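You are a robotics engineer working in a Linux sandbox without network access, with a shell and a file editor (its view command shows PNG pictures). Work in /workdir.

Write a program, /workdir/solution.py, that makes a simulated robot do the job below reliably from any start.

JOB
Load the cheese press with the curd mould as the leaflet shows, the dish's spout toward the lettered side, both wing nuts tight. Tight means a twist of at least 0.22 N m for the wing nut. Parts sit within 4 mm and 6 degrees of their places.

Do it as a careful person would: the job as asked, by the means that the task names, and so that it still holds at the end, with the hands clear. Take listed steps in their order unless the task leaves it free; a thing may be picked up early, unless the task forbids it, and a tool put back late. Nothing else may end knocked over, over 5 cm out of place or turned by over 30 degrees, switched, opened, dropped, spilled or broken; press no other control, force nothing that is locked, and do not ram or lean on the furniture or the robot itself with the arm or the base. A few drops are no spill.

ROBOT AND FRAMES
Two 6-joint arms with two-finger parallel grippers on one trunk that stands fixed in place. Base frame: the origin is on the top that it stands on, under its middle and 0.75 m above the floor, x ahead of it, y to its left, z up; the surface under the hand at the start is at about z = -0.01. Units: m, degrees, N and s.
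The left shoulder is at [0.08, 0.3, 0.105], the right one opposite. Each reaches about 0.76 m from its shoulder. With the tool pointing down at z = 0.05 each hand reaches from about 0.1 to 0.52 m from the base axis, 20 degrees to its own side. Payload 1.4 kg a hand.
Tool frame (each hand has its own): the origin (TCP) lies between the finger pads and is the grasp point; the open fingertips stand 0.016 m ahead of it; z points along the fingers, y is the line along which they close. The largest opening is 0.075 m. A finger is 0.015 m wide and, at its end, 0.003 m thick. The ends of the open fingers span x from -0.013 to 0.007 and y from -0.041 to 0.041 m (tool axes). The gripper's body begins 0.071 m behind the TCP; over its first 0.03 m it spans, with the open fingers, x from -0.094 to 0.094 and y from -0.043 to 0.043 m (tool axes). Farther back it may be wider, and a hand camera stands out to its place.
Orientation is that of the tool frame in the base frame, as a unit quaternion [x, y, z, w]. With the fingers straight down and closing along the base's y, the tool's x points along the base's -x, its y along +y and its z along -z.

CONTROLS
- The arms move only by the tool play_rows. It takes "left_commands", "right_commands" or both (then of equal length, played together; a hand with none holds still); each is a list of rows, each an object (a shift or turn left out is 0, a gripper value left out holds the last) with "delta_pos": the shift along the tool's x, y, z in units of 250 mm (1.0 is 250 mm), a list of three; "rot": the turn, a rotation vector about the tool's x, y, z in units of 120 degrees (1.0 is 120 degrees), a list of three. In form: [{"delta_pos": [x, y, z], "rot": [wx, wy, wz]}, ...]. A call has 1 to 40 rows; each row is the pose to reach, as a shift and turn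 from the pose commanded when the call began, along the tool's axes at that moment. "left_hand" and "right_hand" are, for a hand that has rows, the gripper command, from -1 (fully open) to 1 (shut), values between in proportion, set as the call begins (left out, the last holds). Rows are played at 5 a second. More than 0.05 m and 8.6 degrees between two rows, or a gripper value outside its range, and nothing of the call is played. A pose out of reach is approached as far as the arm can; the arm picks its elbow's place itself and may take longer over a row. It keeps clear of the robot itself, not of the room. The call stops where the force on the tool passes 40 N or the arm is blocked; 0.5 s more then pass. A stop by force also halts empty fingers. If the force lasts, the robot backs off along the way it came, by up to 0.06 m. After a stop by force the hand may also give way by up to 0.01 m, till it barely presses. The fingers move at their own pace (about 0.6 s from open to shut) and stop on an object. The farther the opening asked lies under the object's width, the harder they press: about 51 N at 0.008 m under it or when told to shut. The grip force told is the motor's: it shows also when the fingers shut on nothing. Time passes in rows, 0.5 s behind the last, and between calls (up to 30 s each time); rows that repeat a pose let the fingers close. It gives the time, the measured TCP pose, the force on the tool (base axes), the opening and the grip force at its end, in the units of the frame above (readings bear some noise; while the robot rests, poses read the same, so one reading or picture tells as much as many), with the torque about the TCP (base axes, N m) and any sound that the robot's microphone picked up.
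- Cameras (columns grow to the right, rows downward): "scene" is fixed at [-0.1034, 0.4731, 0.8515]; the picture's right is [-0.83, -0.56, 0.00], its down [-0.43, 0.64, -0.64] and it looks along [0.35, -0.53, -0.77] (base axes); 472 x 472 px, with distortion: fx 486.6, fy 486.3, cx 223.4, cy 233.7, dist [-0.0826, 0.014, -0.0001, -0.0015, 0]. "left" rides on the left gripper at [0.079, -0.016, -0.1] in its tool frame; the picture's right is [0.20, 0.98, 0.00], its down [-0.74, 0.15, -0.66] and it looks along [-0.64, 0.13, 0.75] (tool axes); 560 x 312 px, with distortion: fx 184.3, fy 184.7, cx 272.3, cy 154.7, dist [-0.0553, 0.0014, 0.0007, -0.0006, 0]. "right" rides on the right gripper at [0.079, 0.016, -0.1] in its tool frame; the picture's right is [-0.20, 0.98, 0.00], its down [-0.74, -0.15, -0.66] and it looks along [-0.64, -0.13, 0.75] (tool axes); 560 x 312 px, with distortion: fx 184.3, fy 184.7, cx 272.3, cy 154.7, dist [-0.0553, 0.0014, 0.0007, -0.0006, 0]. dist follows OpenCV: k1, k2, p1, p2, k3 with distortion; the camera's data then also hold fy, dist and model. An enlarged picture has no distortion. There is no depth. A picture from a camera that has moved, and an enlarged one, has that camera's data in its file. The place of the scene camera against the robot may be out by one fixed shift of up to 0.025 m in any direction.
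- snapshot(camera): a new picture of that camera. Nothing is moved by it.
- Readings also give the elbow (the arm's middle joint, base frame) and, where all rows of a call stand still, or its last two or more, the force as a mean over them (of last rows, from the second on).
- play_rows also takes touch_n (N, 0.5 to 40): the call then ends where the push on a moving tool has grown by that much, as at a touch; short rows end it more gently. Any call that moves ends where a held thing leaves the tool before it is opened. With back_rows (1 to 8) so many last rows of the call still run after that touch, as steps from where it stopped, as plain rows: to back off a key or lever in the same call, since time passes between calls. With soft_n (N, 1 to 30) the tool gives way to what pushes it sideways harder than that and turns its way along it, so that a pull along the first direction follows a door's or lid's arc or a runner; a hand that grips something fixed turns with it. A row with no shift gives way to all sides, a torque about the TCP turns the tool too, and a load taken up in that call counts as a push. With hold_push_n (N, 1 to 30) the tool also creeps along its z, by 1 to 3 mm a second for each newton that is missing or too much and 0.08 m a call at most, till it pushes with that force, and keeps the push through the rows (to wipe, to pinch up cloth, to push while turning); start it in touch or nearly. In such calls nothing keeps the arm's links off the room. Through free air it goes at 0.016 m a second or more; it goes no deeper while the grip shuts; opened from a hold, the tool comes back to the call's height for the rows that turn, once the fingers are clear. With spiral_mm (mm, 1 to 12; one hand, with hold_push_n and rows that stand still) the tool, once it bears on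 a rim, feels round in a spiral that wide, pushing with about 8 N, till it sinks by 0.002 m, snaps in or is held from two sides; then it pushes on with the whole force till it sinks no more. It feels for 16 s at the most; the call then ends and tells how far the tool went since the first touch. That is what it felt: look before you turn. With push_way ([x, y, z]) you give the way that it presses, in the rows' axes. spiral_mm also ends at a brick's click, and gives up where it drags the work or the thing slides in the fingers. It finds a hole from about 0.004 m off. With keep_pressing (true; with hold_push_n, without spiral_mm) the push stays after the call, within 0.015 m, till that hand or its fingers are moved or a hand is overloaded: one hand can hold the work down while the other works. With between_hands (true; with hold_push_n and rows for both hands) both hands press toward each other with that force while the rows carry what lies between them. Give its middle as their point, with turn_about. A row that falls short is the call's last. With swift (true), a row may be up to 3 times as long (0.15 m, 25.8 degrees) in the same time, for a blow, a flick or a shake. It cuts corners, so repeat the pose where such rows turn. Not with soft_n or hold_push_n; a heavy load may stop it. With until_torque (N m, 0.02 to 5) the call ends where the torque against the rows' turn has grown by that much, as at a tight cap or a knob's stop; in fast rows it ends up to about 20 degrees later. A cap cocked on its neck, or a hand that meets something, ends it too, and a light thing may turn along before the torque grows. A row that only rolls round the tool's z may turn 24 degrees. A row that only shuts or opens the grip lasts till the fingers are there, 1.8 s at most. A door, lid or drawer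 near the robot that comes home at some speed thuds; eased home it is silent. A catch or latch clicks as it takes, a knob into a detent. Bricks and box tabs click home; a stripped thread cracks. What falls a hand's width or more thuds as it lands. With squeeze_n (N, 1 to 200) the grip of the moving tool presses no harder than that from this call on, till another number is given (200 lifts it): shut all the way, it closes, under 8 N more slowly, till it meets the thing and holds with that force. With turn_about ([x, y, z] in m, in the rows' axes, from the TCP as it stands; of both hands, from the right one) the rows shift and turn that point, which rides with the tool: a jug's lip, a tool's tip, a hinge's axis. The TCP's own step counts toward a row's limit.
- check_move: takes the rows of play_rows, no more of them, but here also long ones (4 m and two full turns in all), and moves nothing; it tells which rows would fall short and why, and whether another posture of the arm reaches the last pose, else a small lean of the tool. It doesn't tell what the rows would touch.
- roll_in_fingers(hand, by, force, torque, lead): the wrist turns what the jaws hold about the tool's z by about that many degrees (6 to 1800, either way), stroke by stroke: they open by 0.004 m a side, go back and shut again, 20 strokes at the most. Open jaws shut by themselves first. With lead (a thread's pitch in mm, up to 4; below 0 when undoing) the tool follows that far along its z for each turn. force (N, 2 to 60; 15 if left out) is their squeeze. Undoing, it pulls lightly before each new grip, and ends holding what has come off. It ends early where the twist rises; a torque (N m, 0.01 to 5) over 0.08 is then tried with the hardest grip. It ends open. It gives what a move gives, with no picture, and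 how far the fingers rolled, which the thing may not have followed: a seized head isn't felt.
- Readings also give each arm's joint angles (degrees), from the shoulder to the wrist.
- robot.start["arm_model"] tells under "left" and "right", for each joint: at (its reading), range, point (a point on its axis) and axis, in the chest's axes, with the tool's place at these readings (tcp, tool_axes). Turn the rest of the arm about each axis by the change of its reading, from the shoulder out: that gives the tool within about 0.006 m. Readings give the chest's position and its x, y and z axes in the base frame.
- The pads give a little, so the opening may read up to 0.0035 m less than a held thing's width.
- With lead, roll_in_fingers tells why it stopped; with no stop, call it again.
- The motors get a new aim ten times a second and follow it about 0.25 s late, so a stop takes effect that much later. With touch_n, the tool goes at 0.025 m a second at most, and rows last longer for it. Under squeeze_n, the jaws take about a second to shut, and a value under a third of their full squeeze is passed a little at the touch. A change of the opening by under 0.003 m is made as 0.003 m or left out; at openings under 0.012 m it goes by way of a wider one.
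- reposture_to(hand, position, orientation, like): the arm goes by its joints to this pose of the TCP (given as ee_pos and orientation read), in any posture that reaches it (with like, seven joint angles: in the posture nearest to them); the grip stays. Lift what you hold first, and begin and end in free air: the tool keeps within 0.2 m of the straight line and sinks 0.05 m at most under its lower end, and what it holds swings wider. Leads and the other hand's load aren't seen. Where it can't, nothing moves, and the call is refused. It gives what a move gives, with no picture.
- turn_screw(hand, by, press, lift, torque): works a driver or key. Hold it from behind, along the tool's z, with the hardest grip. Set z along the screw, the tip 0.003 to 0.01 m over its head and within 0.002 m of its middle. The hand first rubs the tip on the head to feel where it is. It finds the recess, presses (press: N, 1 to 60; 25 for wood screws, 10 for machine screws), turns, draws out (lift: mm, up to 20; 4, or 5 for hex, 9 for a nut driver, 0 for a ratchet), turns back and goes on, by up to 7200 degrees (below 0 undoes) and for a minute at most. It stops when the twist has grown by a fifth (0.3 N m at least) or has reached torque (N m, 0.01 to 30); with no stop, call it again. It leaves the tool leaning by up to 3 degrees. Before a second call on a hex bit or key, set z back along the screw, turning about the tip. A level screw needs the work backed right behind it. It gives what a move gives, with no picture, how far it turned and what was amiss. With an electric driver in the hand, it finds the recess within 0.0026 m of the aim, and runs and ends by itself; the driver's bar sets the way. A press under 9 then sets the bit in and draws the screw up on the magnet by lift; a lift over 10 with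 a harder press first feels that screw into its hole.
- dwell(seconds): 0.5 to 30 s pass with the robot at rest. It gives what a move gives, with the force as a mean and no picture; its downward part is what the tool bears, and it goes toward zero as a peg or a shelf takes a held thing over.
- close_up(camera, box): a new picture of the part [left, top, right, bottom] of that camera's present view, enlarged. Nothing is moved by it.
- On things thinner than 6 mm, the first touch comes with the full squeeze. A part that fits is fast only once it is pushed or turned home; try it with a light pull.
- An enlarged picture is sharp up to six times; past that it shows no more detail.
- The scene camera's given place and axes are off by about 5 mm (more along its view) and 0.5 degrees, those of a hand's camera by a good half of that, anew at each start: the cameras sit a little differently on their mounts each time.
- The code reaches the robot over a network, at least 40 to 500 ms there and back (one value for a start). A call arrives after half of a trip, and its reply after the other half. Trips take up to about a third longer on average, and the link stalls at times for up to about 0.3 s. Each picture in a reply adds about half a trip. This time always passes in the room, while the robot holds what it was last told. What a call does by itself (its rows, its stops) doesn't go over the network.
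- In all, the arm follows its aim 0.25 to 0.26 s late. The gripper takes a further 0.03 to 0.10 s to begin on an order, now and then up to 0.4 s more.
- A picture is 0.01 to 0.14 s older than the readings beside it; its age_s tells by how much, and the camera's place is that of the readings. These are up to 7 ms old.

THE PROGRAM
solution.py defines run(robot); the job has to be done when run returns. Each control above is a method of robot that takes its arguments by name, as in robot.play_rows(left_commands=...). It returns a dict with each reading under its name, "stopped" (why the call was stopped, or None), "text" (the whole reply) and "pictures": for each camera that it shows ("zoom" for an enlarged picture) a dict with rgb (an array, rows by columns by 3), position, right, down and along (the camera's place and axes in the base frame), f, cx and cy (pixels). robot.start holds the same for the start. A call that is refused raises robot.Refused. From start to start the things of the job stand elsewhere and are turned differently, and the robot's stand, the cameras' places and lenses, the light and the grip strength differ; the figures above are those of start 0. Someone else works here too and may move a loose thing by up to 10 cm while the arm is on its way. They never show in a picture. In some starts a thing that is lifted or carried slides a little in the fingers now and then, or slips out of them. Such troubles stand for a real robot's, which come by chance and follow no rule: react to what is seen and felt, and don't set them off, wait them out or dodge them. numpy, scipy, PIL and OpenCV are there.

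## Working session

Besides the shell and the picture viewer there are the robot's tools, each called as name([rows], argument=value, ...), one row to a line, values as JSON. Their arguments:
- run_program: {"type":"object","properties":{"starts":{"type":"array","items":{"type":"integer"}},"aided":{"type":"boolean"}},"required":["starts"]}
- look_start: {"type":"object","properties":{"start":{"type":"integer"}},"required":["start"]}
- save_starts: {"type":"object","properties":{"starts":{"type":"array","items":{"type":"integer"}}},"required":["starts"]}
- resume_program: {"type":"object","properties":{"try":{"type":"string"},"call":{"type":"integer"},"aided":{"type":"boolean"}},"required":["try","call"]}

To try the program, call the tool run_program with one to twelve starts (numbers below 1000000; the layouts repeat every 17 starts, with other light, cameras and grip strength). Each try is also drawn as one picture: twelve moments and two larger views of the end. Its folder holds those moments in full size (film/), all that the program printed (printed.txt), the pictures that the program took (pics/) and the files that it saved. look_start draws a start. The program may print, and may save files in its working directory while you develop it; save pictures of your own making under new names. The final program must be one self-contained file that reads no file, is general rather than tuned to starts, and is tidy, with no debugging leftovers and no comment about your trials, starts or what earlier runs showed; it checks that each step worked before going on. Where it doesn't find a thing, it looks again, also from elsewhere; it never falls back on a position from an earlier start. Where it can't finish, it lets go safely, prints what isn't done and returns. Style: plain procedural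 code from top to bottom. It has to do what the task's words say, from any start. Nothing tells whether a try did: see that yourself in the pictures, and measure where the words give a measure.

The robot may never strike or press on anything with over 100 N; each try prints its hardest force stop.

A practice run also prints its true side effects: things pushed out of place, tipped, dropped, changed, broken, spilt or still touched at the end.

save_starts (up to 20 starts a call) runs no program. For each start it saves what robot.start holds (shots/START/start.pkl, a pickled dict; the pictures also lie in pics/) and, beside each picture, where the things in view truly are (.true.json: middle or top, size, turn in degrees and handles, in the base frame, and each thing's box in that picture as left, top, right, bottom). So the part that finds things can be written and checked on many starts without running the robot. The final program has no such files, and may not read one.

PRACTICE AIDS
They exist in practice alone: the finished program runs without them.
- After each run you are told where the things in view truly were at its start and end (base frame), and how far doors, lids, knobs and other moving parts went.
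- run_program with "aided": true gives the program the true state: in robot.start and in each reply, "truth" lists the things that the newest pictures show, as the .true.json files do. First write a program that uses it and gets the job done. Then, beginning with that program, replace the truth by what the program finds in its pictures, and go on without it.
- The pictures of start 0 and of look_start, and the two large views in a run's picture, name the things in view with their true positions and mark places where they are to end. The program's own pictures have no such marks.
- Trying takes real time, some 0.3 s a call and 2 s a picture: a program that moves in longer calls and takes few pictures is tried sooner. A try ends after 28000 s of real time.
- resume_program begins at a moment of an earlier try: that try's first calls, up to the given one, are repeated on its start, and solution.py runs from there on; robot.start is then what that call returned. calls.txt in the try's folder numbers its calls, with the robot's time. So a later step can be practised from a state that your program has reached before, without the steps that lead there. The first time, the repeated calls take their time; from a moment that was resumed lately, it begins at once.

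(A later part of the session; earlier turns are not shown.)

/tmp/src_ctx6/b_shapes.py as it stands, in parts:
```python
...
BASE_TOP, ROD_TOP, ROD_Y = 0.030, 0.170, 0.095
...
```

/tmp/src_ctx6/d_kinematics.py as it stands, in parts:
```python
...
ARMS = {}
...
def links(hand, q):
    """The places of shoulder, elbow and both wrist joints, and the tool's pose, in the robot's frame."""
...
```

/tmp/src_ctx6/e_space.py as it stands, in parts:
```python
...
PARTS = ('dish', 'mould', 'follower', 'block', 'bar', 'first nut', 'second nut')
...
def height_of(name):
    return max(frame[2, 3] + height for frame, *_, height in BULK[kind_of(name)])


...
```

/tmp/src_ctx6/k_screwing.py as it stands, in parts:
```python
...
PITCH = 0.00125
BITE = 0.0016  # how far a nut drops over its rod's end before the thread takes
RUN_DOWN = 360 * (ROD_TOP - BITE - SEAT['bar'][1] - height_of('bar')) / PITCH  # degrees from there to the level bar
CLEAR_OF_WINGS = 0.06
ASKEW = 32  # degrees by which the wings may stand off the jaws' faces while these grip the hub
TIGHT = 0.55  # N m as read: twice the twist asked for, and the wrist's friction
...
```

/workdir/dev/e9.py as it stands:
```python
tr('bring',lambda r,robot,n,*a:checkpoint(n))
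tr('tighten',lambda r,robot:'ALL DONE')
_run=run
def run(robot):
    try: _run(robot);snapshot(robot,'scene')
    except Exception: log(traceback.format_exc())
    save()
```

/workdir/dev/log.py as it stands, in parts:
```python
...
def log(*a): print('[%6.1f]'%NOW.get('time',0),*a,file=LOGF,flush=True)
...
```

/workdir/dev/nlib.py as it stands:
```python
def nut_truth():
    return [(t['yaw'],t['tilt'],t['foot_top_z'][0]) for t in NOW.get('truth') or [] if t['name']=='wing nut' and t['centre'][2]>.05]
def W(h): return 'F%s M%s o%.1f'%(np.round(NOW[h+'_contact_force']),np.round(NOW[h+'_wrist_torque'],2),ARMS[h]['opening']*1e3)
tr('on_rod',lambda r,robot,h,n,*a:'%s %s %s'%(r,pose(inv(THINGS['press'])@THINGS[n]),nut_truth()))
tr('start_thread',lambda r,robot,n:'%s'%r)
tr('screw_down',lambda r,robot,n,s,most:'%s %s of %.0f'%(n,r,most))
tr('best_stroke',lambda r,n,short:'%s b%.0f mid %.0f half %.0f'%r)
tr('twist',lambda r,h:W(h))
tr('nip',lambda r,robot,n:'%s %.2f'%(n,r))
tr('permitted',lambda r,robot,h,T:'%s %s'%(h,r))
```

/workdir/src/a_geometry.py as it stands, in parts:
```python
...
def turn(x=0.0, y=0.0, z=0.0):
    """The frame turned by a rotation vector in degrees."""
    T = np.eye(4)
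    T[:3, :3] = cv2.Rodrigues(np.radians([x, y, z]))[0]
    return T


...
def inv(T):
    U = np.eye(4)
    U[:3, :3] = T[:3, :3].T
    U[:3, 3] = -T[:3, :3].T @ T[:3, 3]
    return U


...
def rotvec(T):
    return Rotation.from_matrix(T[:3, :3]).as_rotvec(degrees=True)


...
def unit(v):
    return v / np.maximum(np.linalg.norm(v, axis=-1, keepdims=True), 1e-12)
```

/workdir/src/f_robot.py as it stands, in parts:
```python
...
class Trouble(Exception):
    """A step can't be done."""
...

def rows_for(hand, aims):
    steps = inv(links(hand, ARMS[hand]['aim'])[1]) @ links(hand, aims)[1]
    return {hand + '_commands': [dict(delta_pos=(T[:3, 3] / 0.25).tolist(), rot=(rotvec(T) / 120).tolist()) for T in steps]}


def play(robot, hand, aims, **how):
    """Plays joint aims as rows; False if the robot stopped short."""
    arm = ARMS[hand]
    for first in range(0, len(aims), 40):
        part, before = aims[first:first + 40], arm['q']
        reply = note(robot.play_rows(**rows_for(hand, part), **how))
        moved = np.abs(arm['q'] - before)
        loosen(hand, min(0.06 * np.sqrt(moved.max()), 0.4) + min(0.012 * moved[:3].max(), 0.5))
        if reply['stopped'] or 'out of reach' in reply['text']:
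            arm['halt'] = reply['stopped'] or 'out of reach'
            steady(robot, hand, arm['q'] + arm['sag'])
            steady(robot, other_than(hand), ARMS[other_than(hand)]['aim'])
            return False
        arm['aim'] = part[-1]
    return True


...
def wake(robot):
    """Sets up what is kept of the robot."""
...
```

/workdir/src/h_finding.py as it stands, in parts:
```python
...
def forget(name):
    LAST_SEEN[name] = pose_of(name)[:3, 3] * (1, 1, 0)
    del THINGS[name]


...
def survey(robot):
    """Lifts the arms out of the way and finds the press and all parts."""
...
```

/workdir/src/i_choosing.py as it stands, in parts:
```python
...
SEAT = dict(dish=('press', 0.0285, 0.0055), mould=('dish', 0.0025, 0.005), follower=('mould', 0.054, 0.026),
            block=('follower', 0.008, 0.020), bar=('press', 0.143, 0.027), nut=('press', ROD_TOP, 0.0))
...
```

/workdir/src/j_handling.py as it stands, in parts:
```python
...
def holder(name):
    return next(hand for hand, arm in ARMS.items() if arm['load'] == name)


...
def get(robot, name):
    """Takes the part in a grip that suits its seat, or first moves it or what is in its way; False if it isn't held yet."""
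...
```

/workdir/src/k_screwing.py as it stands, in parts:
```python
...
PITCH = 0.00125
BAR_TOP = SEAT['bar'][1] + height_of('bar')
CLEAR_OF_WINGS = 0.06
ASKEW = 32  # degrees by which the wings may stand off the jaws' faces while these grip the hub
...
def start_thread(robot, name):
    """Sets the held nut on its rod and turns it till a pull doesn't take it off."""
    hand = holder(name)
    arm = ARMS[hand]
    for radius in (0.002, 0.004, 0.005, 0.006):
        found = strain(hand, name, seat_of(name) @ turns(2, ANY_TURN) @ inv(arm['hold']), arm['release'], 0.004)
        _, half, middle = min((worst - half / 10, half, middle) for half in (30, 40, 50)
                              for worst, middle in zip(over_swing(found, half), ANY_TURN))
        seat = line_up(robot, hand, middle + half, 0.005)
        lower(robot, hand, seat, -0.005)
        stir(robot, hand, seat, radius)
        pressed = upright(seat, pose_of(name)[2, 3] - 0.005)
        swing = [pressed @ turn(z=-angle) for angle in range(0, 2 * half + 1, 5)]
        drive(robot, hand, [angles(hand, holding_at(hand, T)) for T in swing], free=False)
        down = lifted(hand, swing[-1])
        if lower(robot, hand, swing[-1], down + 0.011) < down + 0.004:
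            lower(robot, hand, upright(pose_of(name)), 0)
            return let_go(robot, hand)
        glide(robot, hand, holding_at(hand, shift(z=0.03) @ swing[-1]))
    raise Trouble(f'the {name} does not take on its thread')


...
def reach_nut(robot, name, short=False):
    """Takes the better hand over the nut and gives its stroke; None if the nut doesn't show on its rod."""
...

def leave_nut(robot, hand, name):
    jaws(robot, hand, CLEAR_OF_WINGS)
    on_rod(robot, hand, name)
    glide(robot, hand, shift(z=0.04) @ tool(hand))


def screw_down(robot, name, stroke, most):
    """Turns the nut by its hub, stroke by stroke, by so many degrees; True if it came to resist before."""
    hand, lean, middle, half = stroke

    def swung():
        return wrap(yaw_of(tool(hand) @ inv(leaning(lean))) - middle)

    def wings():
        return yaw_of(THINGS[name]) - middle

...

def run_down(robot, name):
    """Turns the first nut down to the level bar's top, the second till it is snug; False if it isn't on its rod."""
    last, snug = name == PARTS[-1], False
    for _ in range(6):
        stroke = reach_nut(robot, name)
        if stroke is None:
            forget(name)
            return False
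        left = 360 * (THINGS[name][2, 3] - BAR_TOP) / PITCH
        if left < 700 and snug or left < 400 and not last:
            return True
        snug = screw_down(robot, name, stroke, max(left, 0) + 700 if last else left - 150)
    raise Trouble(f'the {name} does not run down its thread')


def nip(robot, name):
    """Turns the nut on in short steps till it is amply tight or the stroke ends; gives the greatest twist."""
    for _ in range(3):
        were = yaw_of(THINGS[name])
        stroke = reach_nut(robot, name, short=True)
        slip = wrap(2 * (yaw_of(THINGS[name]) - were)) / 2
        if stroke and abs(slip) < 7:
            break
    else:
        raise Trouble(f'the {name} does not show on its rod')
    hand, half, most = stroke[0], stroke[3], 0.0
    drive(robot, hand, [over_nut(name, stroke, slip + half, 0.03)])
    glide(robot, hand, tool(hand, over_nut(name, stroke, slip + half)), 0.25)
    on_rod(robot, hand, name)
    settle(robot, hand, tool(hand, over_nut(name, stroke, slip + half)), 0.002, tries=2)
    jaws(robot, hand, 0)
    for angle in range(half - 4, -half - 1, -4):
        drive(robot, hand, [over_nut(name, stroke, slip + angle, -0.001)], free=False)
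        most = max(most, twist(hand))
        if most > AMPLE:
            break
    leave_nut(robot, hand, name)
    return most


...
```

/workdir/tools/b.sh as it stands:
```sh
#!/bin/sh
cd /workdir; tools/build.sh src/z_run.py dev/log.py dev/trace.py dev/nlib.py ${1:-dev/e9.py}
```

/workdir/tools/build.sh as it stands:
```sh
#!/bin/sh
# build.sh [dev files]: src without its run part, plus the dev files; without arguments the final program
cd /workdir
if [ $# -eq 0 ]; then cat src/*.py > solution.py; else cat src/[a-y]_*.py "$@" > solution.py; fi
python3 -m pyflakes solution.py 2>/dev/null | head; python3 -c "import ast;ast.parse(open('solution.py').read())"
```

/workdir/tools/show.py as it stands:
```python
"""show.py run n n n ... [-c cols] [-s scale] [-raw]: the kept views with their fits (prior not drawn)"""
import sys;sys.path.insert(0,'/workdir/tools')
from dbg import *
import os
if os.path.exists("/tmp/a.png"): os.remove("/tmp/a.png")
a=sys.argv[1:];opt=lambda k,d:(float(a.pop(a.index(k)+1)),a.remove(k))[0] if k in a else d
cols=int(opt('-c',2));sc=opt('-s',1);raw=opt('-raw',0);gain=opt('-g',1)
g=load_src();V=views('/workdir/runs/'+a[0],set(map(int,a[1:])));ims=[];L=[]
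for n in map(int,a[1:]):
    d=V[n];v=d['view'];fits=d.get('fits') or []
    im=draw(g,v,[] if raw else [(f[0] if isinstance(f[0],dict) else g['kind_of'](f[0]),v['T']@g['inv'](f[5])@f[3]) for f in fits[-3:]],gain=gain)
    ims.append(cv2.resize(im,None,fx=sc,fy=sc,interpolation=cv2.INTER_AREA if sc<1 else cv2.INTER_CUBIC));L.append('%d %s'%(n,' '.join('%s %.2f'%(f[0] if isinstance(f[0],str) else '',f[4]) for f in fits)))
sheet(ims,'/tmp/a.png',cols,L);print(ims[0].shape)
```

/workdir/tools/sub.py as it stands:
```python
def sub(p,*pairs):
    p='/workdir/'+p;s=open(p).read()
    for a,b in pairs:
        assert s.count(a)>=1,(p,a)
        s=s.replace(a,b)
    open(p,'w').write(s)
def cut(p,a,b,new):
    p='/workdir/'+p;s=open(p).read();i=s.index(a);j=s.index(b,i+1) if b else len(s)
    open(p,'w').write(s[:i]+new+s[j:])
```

```bash
cd /workdir && for s in 1 5; do echo "=== $s"; awk '/CHECKPOINT block/{on=1} on' runs/027_start$s/log.txt | grep -E 'best_grip|take |stopover|permitted|TROUBLE|forget|sink|steady' | sed -E 's/ +/ /g' | cut -c1-110 | awk '{k=$0; sub(/^\[[^]]*\]/,"",k); if(!(k in seen)|| /permitted|take/){print}; seen[k]=1}' | head -48; done
```

```text
=== 1
[ 427.3] best_grip bar inf left b-45 o60
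[ 427.3] stopover bar 4.5 [150. 0. 0.] y165.0 t0.0
[ 427.3] best_grip bar 0.4 right b0 o60
[ 448.2] permitted right True
[ 471.9] take bar True
[ 487.4] best_grip bar 4.1 left b10 o60
[ 504.2] permitted left False
[ 504.2] best_grip bar 4.4 left b-15 o60
[ 506.2] permitted left False
[ 506.2] best_grip bar 5.5 left b10 o60
[ 508.1] permitted left False
[ 508.1] best_grip bar 5.7 left b-30 o60
[ 508.1] stopover bar 4.4 [150. -60. 0.] y120.0 t0.0
[ 515.2] permitted left False
[ 515.2] best_grip bar 7.3 left b-15 o60
[ 515.2] best_grip bar 0.2 right b0 o60
[ 522.5] permitted right False
[ 522.5] stopover bar 5.1 [150. 60. 0.] y45.0 t0.0
[ 529.5] permitted left False
[ 529.5] best_grip bar 8.1 left b-5 o60
[ 529.5] best_grip bar 1.0 right b-15 o60
[ 536.6] permitted right False
[ 536.6] stopover bar 5.4 [210. 0. 0.] y45.0 t0.0
[ 536.6] best_grip bar 1.3 right b10 o60
[ 543.7] permitted right False
[ 543.7] stopover bar 6.2 [150. -60. 0.] y120.0 t0.0
[ 550.8] permitted left False
[ 550.8] best_grip bar 9.5 left b15 o60
[ 550.8] best_grip bar 2.0 right b-30 o60
[ 557.9] permitted right False
[ 557.9] stopover bar 7.7 [210. 60. 0.] y60.0 t0.0
[ 564.9] permitted left False
[ 564.9] best_grip bar 9.9 left b-35 o60
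[ 571.9] permitted left False
[ 571.9] best_grip bar 10.0 left b15 o60
[ 579.1] permitted left False
[ 579.1] best_grip bar 11.3 left b-5 o60
[ 579.1] best_grip bar 3.7 right b-10 o60
[ 586.3] permitted right False
[ 586.3] stopover bar 8.0 [210. 0. 0.] y45.0 t0.0
[ 586.3] best_grip bar 3.9 right b15 o60
[ 593.3] permitted right False
[ 593.3] stopover bar 8.7 [150. 60. 0.] y45.0 t0.0
[ 593.3] best_grip bar 4.6 right b-40 o60
[ 600.5] permitted right False
[ 600.5] stopover bar 8.8 [150. -60. 0.] y120.0 t0.0
[ 607.6] permitted left False
[ 607.6] best_grip bar 12.9 left b-25 o60
=== 5
[ 328.8] best_grip bar 4.9 left b-15 o60
[ 331.8] permitted left True
[ 365.9] take bar True
[ 425.1] sink True lifted 15.9 of 27
[ 439.7] best_grip first nut 19.7 left b-10 o60
[ 439.7] best_grip second nut 5.9 left b-30 o42
[ 439.7] best_grip first nut 6.0 left b-30 o42
[ 439.7] best_grip second nut 20.8 left b-10 o60
[ 439.7] stopover first nut 7.6 [210. 0. 0.] y105.0 t0.0
[ 439.7] best_grip first nut 5.5 right b-35 o36
[ 454.4] permitted right False
[ 454.4] stopover first nut 8.5 [210. 0. 0.] y105.0 t0.0
[ 454.4] best_grip first nut 6.5 right b-30 o42
[ 459.9] permitted right False
[ 459.9] stopover first nut 8.6 [150. 480. 0.] y0.0 t0.0
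[ 459.9] best_grip first nut 6.6 left b0 o60
[ 465.5] permitted left False
[ 465.5] best_grip first nut 21.5 left b-10 o60
[ 465.5] stopover first nut 10.2 [150. 60. 0.] y135.0 t0.0
[ 465.5] best_grip first nut 8.2 right b-35 o42
[ 470.9] permitted right False
[ 470.9] stopover first nut 11.6 [150. 60. 0.] y75.0 t0.0
[ 470.9] best_grip first nut 9.6 right b-35 o42
[ 476.3] permitted right False
[ 476.3] stopover first nut 12.6 [150. 480. 0.] y0.0 t0.0
[ 476.3] best_grip first nut 10.6 left b0 o60
[ 482.0] permitted left False
[ 482.0] best_grip first nut 23.4 left b-10 o60
[ 482.0] stopover first nut 12.7 [150. 60. 0.] y135.0 t0.0
[ 482.0] best_grip first nut 10.7 right b-40 o42
[ 487.5] permitted right False
[ 487.5] stopover first nut 14.9 [150. 0. 0.] y75.0 t0.0
[ 487.5] best_grip first nut 12.8 right b-40 o42
[ 492.9] permitted right False
[ 492.9] stopover first nut 15.7 [210. 0. 0.] y90.0 t0.0
[ 492.9] best_grip first nut 13.6 right b-30 o42
[ 498.5] permitted right False
[ 498.5] stopover first nut 16.1 [150. 0. 0.] y75.0 t0.0
[ 498.5] best_grip first nut 14.0 right b-45 o42
[ 504.0] permitted right False
[ 504.0] stopover first nut 16.6 [150. 480. 0.] y0.0 t0.0
[ 504.0] best_grip first nut 14.6 left b0 o60
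[ 509.5] permitted left False
[ 509.5] best_grip first nut 25.3 left b-10 o60
[ 509.5] stopover first nut 16.9 [150. 60. 0.] y150.0 t0.0
[ 509.5] best_grip first nut 14.9 right b-35 o42
[ 515.1] permitted right False
[ 515.1] stopover first nut 18.6 [210. 0. 0.] y105.0 t0.0
```

```bash
cd /workdir && for d in runs/027_*; do echo "== $d: $(grep -E 'CHECKPOINT' $d/log.txt | awk -F'[][]' '{printf "%d ",$2}') | $(grep -E ' nip | screw_down |ALL DONE' $d/log.txt | sed -E 's/^\[[^]]*\] +//; s/ nut//; s/screw_down/sd/; s/first/1/; s/second/2/; s/True/T/; s/False/F/' | tr '\n' ';')"; done; awk '/CHECKPOINT first nut/{on=1} on' runs/027_start20/log.txt | grep -E 'on_rod|twist|STOP|screw_down|best_stroke' | sed -E 's/ +/ /g' | cut -c1-140 | sed -n '1,6p;40,75p'
```

```text
== runs/027_start1: 158 238 319 427  | 
== runs/027_start11: 204 288 407 495 605 1025 1636  | sd 1 F of 1456;sd 2 T of 2404;nip 1 0.35;nip 2 0.59;nip 1 0.49;nip 2 0.54;tighten ALL DONE;
== runs/027_start16: 140 277 440 534 657 1030 1634  | sd 1 F of 1880;sd 2 T of 2621;nip 1 0.51;nip 2 0.56;nip 1 0.55;tighten ALL DONE;
== runs/027_start17: 162 239 350 452 707 1187 1681  | sd 1 F of 1998;sd 2 T of 2446;nip 1 0.56;nip 2 0.54;nip 1 0.55;tighten ALL DONE;
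== runs/027_start20: 113 185 313 383 483 981  | sd 1 F of 2372;sd 2 T of 2815;sd 2 T of 1716;sd 2 T of 1693;sd 2 T of 1707;sd 2 T of 1682;sd 2 T of 1706;sd 2 T of 1694;sd 2 T of 1683;sd 2 T of 1695;sd 2 T of 1682;sd 2 T of 1683;sd 2 T of 1661;sd 2 T of 1659;sd 2 T of 1653;sd 2 T of 1664;sd 2 T of 1671;sd 2 T of 1679;sd 2 T of 1673;sd 2 T of 1667;sd 2 T of 1774;sd 2 T of 1723;sd 2 T of 1691;sd 2 T of 1682;sd 2 T of 1682;sd 2 T of 1659;sd 2 T of 1661;sd 2 T of 1676;sd 2 T of 1661;sd 2 T of 1679;sd 2 T of 1646;sd 2 T of 1636;sd 2 T of 1614;sd 2 T of 1696;sd 2 T of 1660;sd 2 T of 1678;sd 2 T of 1623;sd 2 T of 1648;sd 2 T of 1677;sd 2 T of 1679;sd 2 T of 1620;sd 2 T of 1624;sd 2 T of 1661;sd 2 T of 1651;sd 2 T of 1609;sd 2 T of 1594;sd 2 T of 1648;sd 2 T of 1676;sd 2 T of 1663;sd 2 T of 1663;sd 2 T of 1656;sd 2 T of 1641;sd 2 T of 1651;sd 2 T of 1647;sd 2 T of 1649;sd 2 T of 1635;sd 2 T of 1660;sd 2 T of 1692;sd 2 T of 1732;sd 2 T of 1767;sd 2 T of 1767;sd 2 T of 1717;sd 2 T of 1698;sd 2 T of 1684;sd 2 T of 1668;sd 2 T of 1650;sd 2 T of 1625;
== runs/027_start23: 153 248 354 417 508 987 1485  | sd 1 F of 1708;sd 2 T of 2327;nip 1 0.28;nip 2 0.55;nip 1 0.44;nip 2 0.56;tighten ALL DONE;
== runs/027_start24: 208 334 405 488 607 1100 1548  | sd 1 F of 1899;sd 2 T of 2503;nip 1 0.60;nip 2 0.73;nip 1 0.56;tighten ALL DONE;
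== runs/027_start25: 183 291 457 596 763 1219 1747  | sd 1 F of 2046;sd 2 T of 2478;nip 1 0.75;nip 2 0.52;nip 1 0.51;tighten ALL DONE;
== runs/027_start27: 185 267 372 451 531 1162 1591  | sd 1 F of 2258;sd 2 T of 2972;nip 1 0.66;nip 2 0.45;nip 1 0.63;tighten ALL DONE;
== runs/027_start30: 164 239 387 493 746 1441 1940  | sd 1 F of 2051;sd 2 T of 2371;nip 1 0.71;nip 2 0.47;nip 1 0.64;tighten ALL DONE;
== runs/027_start32: 119 200 304 413 605 1037 1526  | sd 1 F of 2031;sd 2 T of 2689;nip 1 0.72;nip 2 0.53;nip 1 0.56;tighten ALL DONE;
== runs/027_start5: 96 171 252 328 439  | 
[1096.4] best_stroke right b-20 mid 341 half 60
[1096.4] best_stroke right b-20 mid 341 half 60
[1102.8] on_rod True [ 0.1 -95.1 168.3] y101.8 t0.1 [(102.0, 0, 0.166), (-86.0, 0, 0.158)]
[1107.9] on_rod True [ -0. -95. 168.3] y102.1 t0.1 [(102.0, 0, 0.166), (-86.0, 0, 0.158)]
[1111.4] twist F[-3. -1. -0.] M[ 0.21 -0.01 0.1 ] o13.8
[1116.8] on_rod True [ 0. -95. 168.2] y78.3 t0.1 [(78.0, 0, 0.166), (-86.0, 0, 0.158)]
[1317.8] on_rod True [ -0. -95. 164.4] y155.4 t0.1 [(156.0, 0, 0.162), (-84.0, 0, 0.158)]
[1321.7] note STOP stopped in row 11 (right hand): the torque grew by the amount asked; the commanded pose is now the measured one | time: 1
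[1325.0] on_rod True [ -0. -95. 164.3] y145.2 t0.1 [(146.0, 0, 0.162), (-83.0, 0, 0.158)]
[1327.0] screw_down second nut True of 1693
[1327.0] best_stroke right b-15 mid 336 half 60
[1327.0] best_stroke right b-15 mid 336 half 60
[1329.9] on_rod True [ 0.1 -95. 164.5] y146.0 t0.1 [(146.0, 0, 0.162), (-83.0, 0, 0.158)]
[1335.1] on_rod True [ 0. -95. 164.5] y145.5 t0.1 [(146.0, 0, 0.162), (-83.0, 0, 0.158)]
[1338.7] note STOP stopped in row 9 (right hand): the torque grew by the amount asked; the commanded pose is now the measured one | time: 13
[1341.8] on_rod True [ -0. -95. 164.3] y143.6 t0.1 [(144.0, 0, 0.162), (-84.0, 0, 0.158)]
[1343.8] screw_down second nut True of 1707
[1343.8] best_stroke right b-15 mid 334 half 60
[1343.8] best_stroke right b-15 mid 334 half 60
[1346.7] on_rod True [ 0.1 -95. 164.4] y144.1 t0.1 [(144.0, 0, 0.162), (-84.0, 0, 0.158)]
[1352.0] on_rod True [ -0. -95. 164.4] y143.5 t0.2 [(144.0, 0, 0.162), (-84.0, 0, 0.158)]
[1355.4] note STOP stopped in row 9 (right hand): the torque grew by the amount asked; the commanded pose is now the measured one | time: 13
[1358.7] on_rod True [ 0. -95. 164.3] y139.7 t0.1 [(140.0, 0, 0.162), (-84.0, 0, 0.158)]
[1360.7] screw_down second nut True of 1682
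[1360.7] best_stroke right b-15 mid 340 half 60
[1360.7] best_stroke right b-15 mid 340 half 60
[1363.1] on_rod True [ 0.1 -95. 164.5] y139.7 t0.1 [(140.0, 0, 0.162), (-84.0, 0, 0.158)]
[1367.8] on_rod True [ 0. -95. 164.5] y139.9 t0.1 [(140.0, 0, 0.162), (-84.0, 0, 0.158)]
[1371.8] note STOP stopped in row 10 (right hand): the torque grew by the amount asked; the commanded pose is now the measured one | time: 1
[1375.1] on_rod True [ 0. -95. 164.3] y131.0 t0.1 [(131.0, 0, 0.162), (-84.0, 0, 0.158)]
[1377.1] screw_down second nut True of 1706
[1377.1] best_stroke right b-15 mid 341 half 60
[1377.1] best_stroke right b-15 mid 341 half 60
[1380.0] on_rod True [ 0.1 -95. 164.4] y131.0 t0.1 [(131.0, 0, 0.162), (-84.0, 0, 0.158)]
[1384.6] on_rod True [ 0. -95. 164.4] y131.1 t0.1 [(131.0, 0, 0.162), (-84.0, 0, 0.158)]
[1388.0] note STOP stopped in row 9 (right hand): the torque grew by the amount asked; the commanded pose is now the measured one | time: 13
[1391.3] on_rod True [ -0. -95. 164.3] y125.4 t0.1 [(126.0, 0, 0.162), (-82.0, 0, 0.158)]
[1393.5] screw_down second nut True of 1694
[1393.5] best_stroke right b-15 mid 336 half 60
[1393.5] best_stroke right b-15 mid 336 half 60
[1396.4] on_rod True [ 0.1 -95. 164.4] y125.4 t0.1 [(126.0, 0, 0.162), (-82.0, 0, 0.158)]
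[1401.0] on_rod True [ 0. -95. 164.4] y125.8 t0.1 [(126.0, 0, 0.162), (-82.0, 0, 0.158)]
```

```bash
cd /workdir && grep -n check_move runs/027_start1/calls.txt | sed -n 5,9p | cut -c1-300; for d in runs/027_*; do echo -n "$(basename $d): "; grep permitted $d/log.txt | awk '{printf "%s%s ", substr($(NF-1),1,1), substr($NF,1,1)}' | cut -c1-120; echo; done; cat dev/c2.py | head -50; head -c 1500 runs/026_start5/log.txt
```

```text
139:139 323.6 s check_move
183:183 448.7 s check_move
203:203 504.7 s check_move
205:205 506.7 s check_move
207:207 508.6 s check_move
027_start1: lT lT lT lT lT rT lF lF lF lF rF lF rF rF lF rF lF lF lF rF rF rF lF rF rF lF lF rF lF rF lF rF rF lF lF rF rF lF rF lF 

027_start11: lT lF lT lF lT rT rT rT rT rF rF rF rT lF lF lF lF rT rT 

027_start16: lT lF lT lF lT rT rT lT rT lT rT 

027_start17: lT lT lT lT rT rT rF rF rF rF rF rT rF rT rT rT rF rT 

027_start20: rT rT rT rT rT rT rT rT 

027_start23: rT lF lT rT rT rT lT rF rT rT 

027_start24: lF rF lF rF lT rT rT rT rT rT lF lF lF lF lT rF rF rF rF lF rT 

027_start25: lT lT lT lT rT lF rF rT rT lT rT 

027_start27: rF rT lT lT rT rF rT rT rT rT rT 

027_start30: lT lT lT lT rT rT lF lT lT lT lF lF lF rF rF lT rF rF rT rF lF rF lF rF rF rF lT lT rT 

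027_start32: lT lT lF lT lT rT lT rT 

027_start5: lT lT lT lT lT lT rF rF lF rF rF lF rF rF rF rF lF rF rF lF rF rF rF rF rT lF rF lF rF lF rF rF rF rF lF lF rF rF rF rF 

def ask(robot,hand,path):
    arm=ARMS[hand]
    steps=inv(links(hand,arm['aim'])[1])@links(hand,path)[1]
    rows=[dict(delta_pos=(T[:3,3]/0.25).tolist(),rot=(rotvec(T)/120).tolist()) for T in steps]
    return robot.check_move(**{hand+'_commands':rows})['text']
def run(robot):
  out=[]
  try:
    wake(robot)
    for hand, arm in ARMS.items():
        drive(robot, hand, [leaned(hand, shift(z=z) @ tool(hand)) for z in (0.03, 0.06, 0.09, 0.12)], 1.3)
    for hand, arm in ARMS.items(): arm['rest'] = resting_place(hand)
    rng=np.random.default_rng(int(abs(robot.start['left_ee_pos'][2])*1e5))
    hand=HANDS[int(robot.start['truth'][0]['centre'][1]<0.5)]
    park(robot,other_than(hand));arm=ARMS[hand]
    for opening in (0.075,0.02):
        jaws(robot,hand,opening);n=0
        while n<600:
            own=rng.random()<.65
            b=rng.uniform(-100,110)*arm['side'] if own else rng.uniform(-30,110)*arm['side']
            c=np.r_[arm['foot'],0] if own else np.zeros(3)
            R=turn(z=rng.uniform(0,360))@DOWN@turn(y=rng.uniform(-30,35))
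            z=rng.choice([rng.uniform(0,.1),rng.uniform(0,.3)])
            Ts=np.array([shift(*(c+turn(z=b)[:3,0]*r+z*UP))@R for r in np.linspace(.26,.04,34)])
            q=joints(hand,Ts);ok=np.cumprod(spare(hand,q)>1.5).astype(bool);q=q[ok]
            if len(q)<8: continue
            path=np.vstack([np.linspace(arm['aim'],q[0],8)[1:-1],q])
            try: t=ask(robot,hand,path)
            except robot.Refused as e: t='REFUSED %s'%e
            out.append((hand,opening,own,path,t));n+=1
    pickle.dump(dict(ARMS=ARMS,ERRORS=ERRORS,out=out),open('reach.pkl','wb'))
  except Exception: log(traceback.format_exc())
```

```bash
cd /workdir && cat > dev/c3.py <<'E'
def run(robot):
    cm=robot.check_move
    class R:
        def __getattr__(s,k): return getattr(robot,k)
        def check_move(s,**k):
            r=cm(**k);log('CHECK',len(list(k.values())[0]),r['text'][:700]);return r
    try:
        wake(robot);survey(robot)
        global take
        take=lambda *a:False
        get(R(),'dish')
    except Exception: log(traceback.format_exc())
E
tools/b.sh dev/c3.py
```

```text
(no output)
```

run_program(starts=[24], aided=true)

```text
start 24: the program ran to its end; ended at 106 s after 37 calls; force stops 0; side effects: none; picture: runs/028_start24/film.png
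truly, at the start (base frame, m): whey dish middle [0.169, 0.162, 0.003], turned 117.0 degrees; curd mould middle [0.147, -0.024, 0.033], turned -171.0 degrees; follower plate middle [0.427, -0.233, 0.007], turned 83.0 degrees; pressure block middle [0.141, -0.406, 0.018], turned 8.0 degrees; press bar middle [0.517, -0.414, 0.002], turned 166.0 degrees; wing nut middle [0.106, -0.16, 0.005], turned -55.0 degrees; wing nut middle [0.174, -0.18, 0.005], turned -103.0 degrees; cheese press leaflet middle [0.629, -0.056, 0.126], turned -85.0 degrees
truly, at the end (base frame, m): whey dish middle [0.169, 0.162, 0.003], turned 117.0 degrees; curd mould middle [0.147, -0.024, 0.033], turned -171.0 degrees; follower plate middle [0.427, -0.233, 0.007], turned 83.0 degrees; pressure block middle [0.141, -0.406, 0.018], turned 8.0 degrees; press bar middle [0.517, -0.414, 0.002], turned 166.0 degrees; wing nut middle [0.106, -0.16, 0.005], turned -55.0 degrees; wing nut middle [0.174, -0.18, 0.005], turned -103.0 degrees
```

```bash
cd /workdir && grep -E -A1 'CHECK|permitted' runs/028_start24/log.txt | cut -c1-600
```

```text
[  55.0] CHECK 37 left hand would fall short: row 29, 30, 31, 32, 33, 34, 35, 36, 37 (row 29: joint 6 at its end (1 is at the shoulder); short by 0.005 m and 146.0 degrees; another posture of the arm reaches the last pose)
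[  55.0] permitted left False
[  55.0] best_grip dish 3.7 right b-5 o16
--
[  89.6] CHECK 36 right hand would fall short: row 28 (row 28: joint 6 at its end (1 is at the shoulder); short by 0.007 m and 210.0 degrees; another posture of the arm reaches the last pose)
[  89.6] permitted right False
[  89.6] best_grip dish 3.9 right b5 o16
--
[  91.5] CHECK 30 right hand would fall short: row 19 (row 19: joint 6 at its end (1 is at the shoulder); short by 0.007 m and 190.0 degrees; another posture of the arm reaches the last pose)
[  91.5] permitted right False
[  91.5] best_grip dish 3.9 left b-5 o16
--
[ 103.9] CHECK 32 left hand would fall short: row 18, 19, 20, 21, 22, 23, 24, 25, 26, 27, 28, 29, 30, 31, 32 (row 18: joint 4 at its end (1 is at the shoulder); short by 0.02 m and 208.0 degrees; another posture of the arm reaches the last pose)
[ 103.9] permitted left False
[ 103.9] best_grip dish 5.0 left b15 o16
--
[ 105.8] CHECK 27 every row is in reach
[ 105.8] permitted left True
```

```bash
cd /workdir && python3 - <<'E'
import sys;sys.path.insert(0,'tools')
from sub import *
cut('src/f_robot.py','def rows_for(','def play(','''def rows_for(hand, aims):
    """Joint aims as rows, whose rotation vectors run on without a jump past half a turn."""
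    rows, last = [], np.zeros(3)
    for T in inv(links(hand, ARMS[hand]['aim'])[1]) @ links(hand, aims)[1]:
        last = min((rotvec(T), rotvec(T) - 360 * unit(rotvec(T))), key=lambda v: np.linalg.norm(v - last))
        rows.append(dict(delta_pos=(T[:3, 3] / 0.25).tolist(), rot=(last / 120).tolist()))
    return {hand + '_commands': rows}


''')
sub('src/k_screwing.py',
("BAR_TOP = SEAT['bar'][1] + height_of('bar')\n","""BITE = 0.0016  # how far a nut drops over its rod's end before the thread takes
RUN_DOWN = 360 * (ROD_TOP - BITE - SEAT['bar'][1] - height_of('bar')) / PITCH  # degrees from there to the level bar
TURNED = {}  # how many degrees each nut has gone since
"""),
('''def screw_down(robot, name, stroke, most):
    """Turns the nut by its hub, stroke by stroke, by so many degrees; True if it came to resist before."""''',
'''def screw_down(robot, name, stroke, most):
    """Turns the nut by its hub, stroke by stroke, by so many degrees; True if it came to resist before that."""'''),
('''    leave_nut(robot, hand, name)
    return snug
''','''    TURNED[name] += turned
    leave_nut(robot, hand, name)
    return snug
'''),
('''    hand = holder(name)
    arm = ARMS[hand]
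    for radius''','''    hand = holder(name)
    arm, TURNED[name] = ARMS[hand], 0.0
    for radius'''))
cut('src/k_screwing.py','def run_down(','def nip(','''def run_down(robot, name):
    """Turns the first nut down to the level bar's top, the second till it is snug; False if it isn't on its rod."""
    goal = RUN_DOWN + (900 if name == PARTS[-1] else -150)
    for _ in range(6):
        stroke, before = reach_nut(robot, name), TURNED.setdefault(name, 0.0)
        if stroke is None:
            forget(name)
            return False
        snug = screw_down(robot, name, stroke, goal - before)
        if TURNED[name] > goal - 30 or snug and not before + 45 < TURNED[name] < RUN_DOWN - 700:
            return True
    raise Trouble(f'the {name} does not run down its thread')


''')
E
sed -i "s/%(n,r,most))/%(n,r,TURNED[n]))/; s/'%s %s of %.0f'/'%s %s at %.0f'/" dev/nlib.py
for d in runs/027_start{11,16,17,23,24,25,27,30,32,20}; do echo "== $d"; grep -E 'TROUBLE|forget|force on the tool|SOUND|take .*False|sink False|seated .* False|reach|check_hold False|Error' $d/log.txt | sed -E 's/ +/ /g' | cut -c1-110 | head -8; done
```

```text
== runs/027_start11
[ 99.0] check_hold False part [ 2. 248.8 29.2] y144.7 t0.4
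[ 99.0] take dish False
[ 99.0] forget dish
[1059.7] forget second nut
[1059.7] take second nut False
[1129.9] TROUBLE the second nut has slipped out
[1129.9] forget second nut
== runs/027_start16
[ 149.1] forget mould
[ 149.1] take mould False
[ 327.6] TROUBLE the right arm was stopped
[ 327.6] forget follower
[1763.1] steady out of reach
== runs/027_start17
[ 60.3] take dish False
[ 71.9] forget dish
[ 71.9] take dish False
[ 545.0] check_hold False part [ -58.8 -504.3 41.1] y-45.8 t0.2
[ 545.0] take bar False
[ 545.0] forget bar
== runs/027_start23
== runs/027_start24
[ 197.3] shows_seated dish False [('whey dish', [0.293, -0.095, 0.031], -90.0)]
[ 256.0] check_hold False part [-154.6 69.1 35.4] y-2.8 t0.7
[ 256.0] take mould False
[ 256.0] forget mould
== runs/027_start25
[ 69.1] forget dish
[ 69.1] take dish False
[ 86.9] take dish False
[ 813.5] note STOP stopped in row 1 (left hand): the force on the tool passed its limit at 46 N (the readings 
[ 814.5] steady stopped in row 1 (left hand): the force on the tool passed its limit at 46 N (the readings are
[1739.1] steady stopped in row 1 (left hand): the force on the tool passed its limit at 46 N (the readings are
== runs/027_start27
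[ 176.8] shows_seated dish False [('whey dish', [0.285, -0.044, 0.031], -94.0)]
== runs/027_start30
[ 173.0] take mould False
[ 595.9] sink False lifted 26.1 of 27
[ 662.6] sink False lifted 30.0 of 27
[ 787.1] steady out of reach
[ 789.3] take first nut False
[ 827.3] check_hold False part [-246.5 -171.8 30.8] y13.8 t1.3
[ 834.5] take first nut False
[ 853.4] steady out of reach
== runs/027_start32
== runs/027_start20
[ 502.0] forget first nut
[ 502.0] take first nut False
[ 577.2] note STOP stopped in row 8 (right hand): the force on the tool passed its limit at 40 N (the readings
[ 578.1] steady stopped in row 8 (right hand): the force on the tool passed its limit at 40 N (the readings ar
[1377.1] TROUBLE the second nut does not run down its thread
[1477.5] TROUBLE the second nut does not run down its thread
[1579.0] TROUBLE the second nut does not run down its thread
[1679.6] TROUBLE the second nut does not run down its thread
```

```bash
cd /workdir && sl(){ awk -F'[][]' -v a=$2 -v b=$3 '$2>a && $2<b' runs/$1/log.txt | grep -vE "${4:-fit_part|best_grip}" | sed -E 's/ +/ /g' | cut -c1-${5:-150}; }; echo "--25"; sl 027_start25 780 830; echo "--20"; sl 027_start20 545 600; echo "--30"; sl 027_start30 770 870 'fit_part|best_grip|stopover|permitted|jaws . 0.0[1-9]'
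```

```text
--25
[ 783.0] travel right q[-130. 12. 67. 82. 90. 0.] miss [-0.3 1.3 -1.3 0.4 0.2 -0. ]
[ 783.0] permitted left True
[ 796.3] travel left q[ 67. 11. 92. 71. 105. 69.] miss [-2.8 -1.5 1.2 -0.2 0.1 -0.3]
[ 796.3] observe first nut True [-108.9 -82.6 -0. ] y1.7 t0.0
[ 799.5] glide left True miss [ 0.4 1.2 0.2 -0.2 0.2 0.1] F[-2. 1. 2.]
[ 799.5] settle left off 1.3 [ 0.4 1.2 0.2 -0.2 0.2 0.1]
[ 799.5] observe first nut True [-109.1 -81.9 0.1] y1.7 t0.0
[ 805.3] settle left off 1.2 [-0.7 0.6 -1. 0.4 0. -0.2]
[ 807.5] glide left True miss [ 2.1 -1.1 0.3 -0.4 -0.2 0.1] F[-0. -0. 2.]
[ 812.5] settle left off 0.6 [ 0.3 0.3 -0.7 0.2 -0.1 0. ]
[ 813.5] note STOP stopped in row 1 (left hand): the force on the tool passed its limit at 46 N (the readings are from after the stop); the commanded 
[ 814.5] steady stopped in row 1 (left hand): the force on the tool passed its limit at 46 N (the readings are from after the stop); the commanded pos
[ 815.5] jaws left 0.000 -> 0.0140 58N call 287
[ 818.1] glide left True miss [-0.2 1.4 -2. 0.7 0.3 -0. ] F[ 1. 0. -2.]
[ 818.1] check_hold True part [-110.2 -83.2 41.6] y18.6 t1.7
[ 818.1] take first nut True
[ 818.1] lookout [-0. 0. 0. -0.7 -1.3 0. ]
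[ 824.1] travel left q[ 28. -1. 83. 85. 104. 51.] miss [-1.1 1. 0.3 -0. 0.4 0. ]
[ 824.1] check_hold True part [ -1.1 96.1 200.1] y40.2 t1.2
[ 824.1] fit_press #118,116,117 press share 0.52 step [-3. 1.1 -2.8 -0.3 1.1 0.3]
[ 824.1] sight_press True [ 0.7 -0.3 0.1 -0.8 -1.1 -1.8]
[ 828.3] glide left True miss [ 0.7 -0.9 0.4 -0.4 -0.3 0. ] F[ 1. -0. 1.]
[ 828.3] settle left off 1.4 [ 0.7 -0.9 0.4 -0.4 -0.3 0. ]
[ 828.3] check_hold True part [ 0.7 93.8 183.5] y40.1 t0.5
[ 828.3] fit_press #121,119,120 press share 0.52 step [-1.3 -0.6 0.1 -0.2 0.2 -0.2]
[ 828.3] sight_press True [ 0.8 -0.3 0.1 -0.7 -0.8 -1.6]
--20
[ 558.3] settle right off 0.7 [ 0.6 0.1 -0.1 0. -0.1 0.1]
[ 558.3] check_hold True part [ 0.6 95. 174.9] y-119.9 t0.1
[ 558.3] fit_press #112,110,111 press share 0.74 step [ 0.6 -1.4 0.1 -0.1 -0.1 -0.2]
[ 558.3] sight_press True [ 0.2 -0.9 0.8 1.9 -0.2 0.8]
[ 564.7] ease right miss [ 0.4 0.5 3.1 0.4 -0.5 0.1] F[-1. 0. 3.]
[ 570.1] stir [ 0.8 0.3 -2.1 0.5 -0.7 -0. ] F[-4. 1. 1.]
[ 577.2] note STOP stopped in row 8 (right hand): the force on the tool passed its limit at 40 N (the readings are from after the stop); the commanded
[ 578.1] steady stopped in row 8 (right hand): the force on the tool passed its limit at 40 N (the readings are from after the stop); the commanded po
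[ 578.9] ease right miss [ 3.3 -2.7 -8.3 -1.1 -0.4 -0.3] F[ 0. -2. -2.]
[ 583.7] ease right miss [ 0.1 -0.4 -0. -0.4 -0.3 -0.1] F[-0. -1. 0.]
[ 585.2] jaws right 0.036 -> 0.0362 0N call 260
[ 587.6] glide right True miss [ 0.1 -0.4 1.4 1.5 -3. -0.2] F[ 0. -0. -2.]
[ 587.6] start_thread None
[ 587.6] best_stroke right b-20 mid 390 half 60
[ 587.6] best_stroke right b-20 mid 390 half 60
[ 589.0] jaws right 0.060 -> 0.0602 0N call 262
[ 593.3] travel right q[ 28. -13. 92. 79. 89. -3.] miss [-0.5 -0.7 0.4 0. -0.1 0.2]
[ 593.3] fit_press #114,113 press share 0.57 step [ 2.4 0.1 -1.2 0.3 -0.3 0.2]
[ 593.3] sight_press True [ 0.6 -0.6 0.4 2.4 0.1 1.4]
[ 593.3] observe first nut True [ 0. 94.9 169.8] y142.4 t0.2
[ 593.3] on_rod True [ 0. 94.9 169.8] y142.4 t0.2 [(143.0, 0, 0.166)]
[ 598.9] glide right True miss [-0.7 0.4 -0.6 0.1 -0.1 0. ] F[3. 0. 3.]
[ 598.9] observe first nut True [ -0. 95. 169.6] y142.9 t0.2
[ 598.9] on_rod True [ -0. 95. 169.6] y142.9 t0.2 [(143.0, 0, 0.166)]
[ 598.9] settle right off 1.3 [-1.1 0.7 -0.1 0.1 0.1 0.2]
--30
[ 780.3] travel left q[ 90. 35. 58. 83. 104. 105.] miss [-2.9 1.9 6.1 -0.4 0.2 -0. ]
[ 780.3] observe first nut True [-246.2 -174.9 0. ] y13.9 t0.1
[ 783.3] glide left True miss [-0.4 -1.1 3.3 -0.7 0. 0.1] F[1. 2. 1.]
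[ 783.3] settle left off 2.3 [-0.4 -1.1 3.3 -0.7 0. 0.1]
[ 783.3] observe first nut True [-246.6 -174.9 0.1] y14.0 t0.1
[ 785.0] glide left True miss [ 1.1 -1.2 4. -0.6 0. -0. ] F[ 0. -0. 2.]
[ 785.0] settle left off 3.0 [ 1.1 -1.2 4. -0.6 0. -0. ]
[ 787.1] steady out of reach
[ 788.0] glide left False miss [ 1.2 -2.1 20.1 -0.9 0.1 0.2] F[1. 0. 0.]
[ 789.3] glide left True miss [-1.5 1.3 -0.4 0.2 -0.1 -0.4] F[ 1. 6. -2.]
[ 789.3] take first nut False
[ 790.9] jaws left 0.036 -> 0.0348 0N call 313
[ 806.7] travel left q[ 82. 36. 59. 79. 55. -82.] miss [ 2. -0.8 -5.2 0.5 -0.5 0.3]
[ 806.7] observe first nut True [-246.2 -175.6 0. ] y13.6 t0.1
[ 809.4] glide left True miss [ 1.9 -0.5 2.6 -0.6 -0.2 0.1] F[0. 1. 1.]
[ 809.4] settle left off 2.5 [ 1.9 -0.5 2.6 -0.6 -0.2 0.1]
[ 809.4] observe first nut True [-246.6 -175.3 -0. ] y13.8 t0.0
[ 811.2] glide left True miss [-0.8 -0.9 3.4 -0.3 -0.2 -0. ] F[ 1. -0. 2.]
[ 811.2] settle left off 2.4 [-0.8 -0.9 3.4 -0.3 -0.2 -0. ]
[ 813.3] glide left True miss [ 1.6 -0.5 3. -0.2 -0.2 0.2] F[-0. 0. 1.]
[ 823.3] settle left off 0.9 [ 0.4 0.1 1.4 -0.2 -0.1 -0.1]
[ 824.8] jaws left 0.000 -> 0.0031 51N call 323
[ 827.3] glide left True miss [ 0.2 2.9 -9.2 1.3 0.3 0. ] F[ 0. 0. -2.]
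[ 827.3] check_hold False part [-246.5 -171.8 30.8] y13.8 t1.3
[ 830.9] glide left True miss [-0.9 -0.5 1.4 -0.2 -0. 0.1] F[0. 1. 1.]
[ 832.4] jaws left 0.036 -> 0.0361 0N call 329
[ 834.5] glide left True miss [-0.3 2.5 -7.9 1.3 0.2 -0.1] F[ 1. 1. -3.]
[ 834.5] take first nut False
[ 835.9] jaws left 0.036 -> 0.0361 0N call 331
[ 838.3] travel left q[ 83. 37. 56. 80. 59. -79.] miss [-2.4 0.3 -3.1 0.5 0.9 -0.2]
[ 838.3] observe first nut True [-249.1 -176.8 -0.4] y14.8 t0.0
[ 841.1] glide left True miss [-1.1 1. -3.6 0.4 -0.1 0.1] F[ 1. -0. 1.]
[ 841.1] settle left off 2.6 [-1.1 1. -3.6 0.4 -0.1 0.1]
[ 841.1] observe first nut True [-250.5 -177.1 -0. ] y15.5 t0.0
[ 851.4] settle left off 0.7 [-0.3 -0.6 0.2 -0.1 -0.1 -0.1]
[ 853.4] steady out of reach
[ 854.2] glide left False miss [-0.2 -1.4 20.9 -0.6 -0. -0.1] F[ 1. -2. 1.]
[ 855.5] glide left True miss [ 0.7 1.7 -5.3 0.7 0.1 0.1] F[-1. 1. -2.]
[ 855.5] take first nut False
[ 856.9] jaws left 0.042 -> 0.0421 0N call 342
[ 858.6] jaws left 0.042 -> 0.0421 0N call 343
[ 861.3] jaws left 0.042 -> 0.0421 0N call 344
[ 866.5] jaws right 0.036 -> 0.0365 0N call 345
```

```bash
cd /workdir && awk -F'[][]' '$2>805 && $2<842' runs/027_start30/log.txt | grep -E 'fit_part' | sed -E 's/ +/ /g'| cut -c1-120; awk -F'[][]' '$2>789 && $2<800' runs/027_start30/log.txt | grep best_grip | tail -1; n=$(awk -F'[][]' '$2>809 && $2<828' runs/027_start30/log.txt | grep -oE '#[0-9]+' | tr -d '#' | sed -n '1p;3p' | tr '\n' ' '); python3 tools/show.py 027_start30 $n -c 2
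```

```text
[ 806.7] fit_part #137 first nut share 0.57 step [-0.8 -2.6 1.7 -0.1 1.2 0.5]
[ 809.4] fit_part #138 first nut share 0.50 step [-1.7 1.5 -1. 0.1 0.4 0.1]
[ 827.3] fit_part #139 first nut share 0.17 step [-0.4 0.3 0.6 1.5 -1. 0.4]
[ 827.3] fit_part #140 first nut share 0.73 step [-8.5 -2.9 7.7 -1.4 5.2 11.7]
[ 827.3] fit_part #141 first nut share 0.66 step [-4.2 -2.2 11.1 -6. -1.9 1.4]
[ 838.3] fit_part #142 first nut share 0.57 step [-16. -8.4 1.5 -1. 1.2 -0.3]
[ 841.1] fit_part #143 first nut share 0.49 step [-4.8 -0.1 -0.7 0.2 0.2 0.6]
[ 789.3]  best_grip first nut 3.8 left b-35 o36
(312, 560, 3)
```

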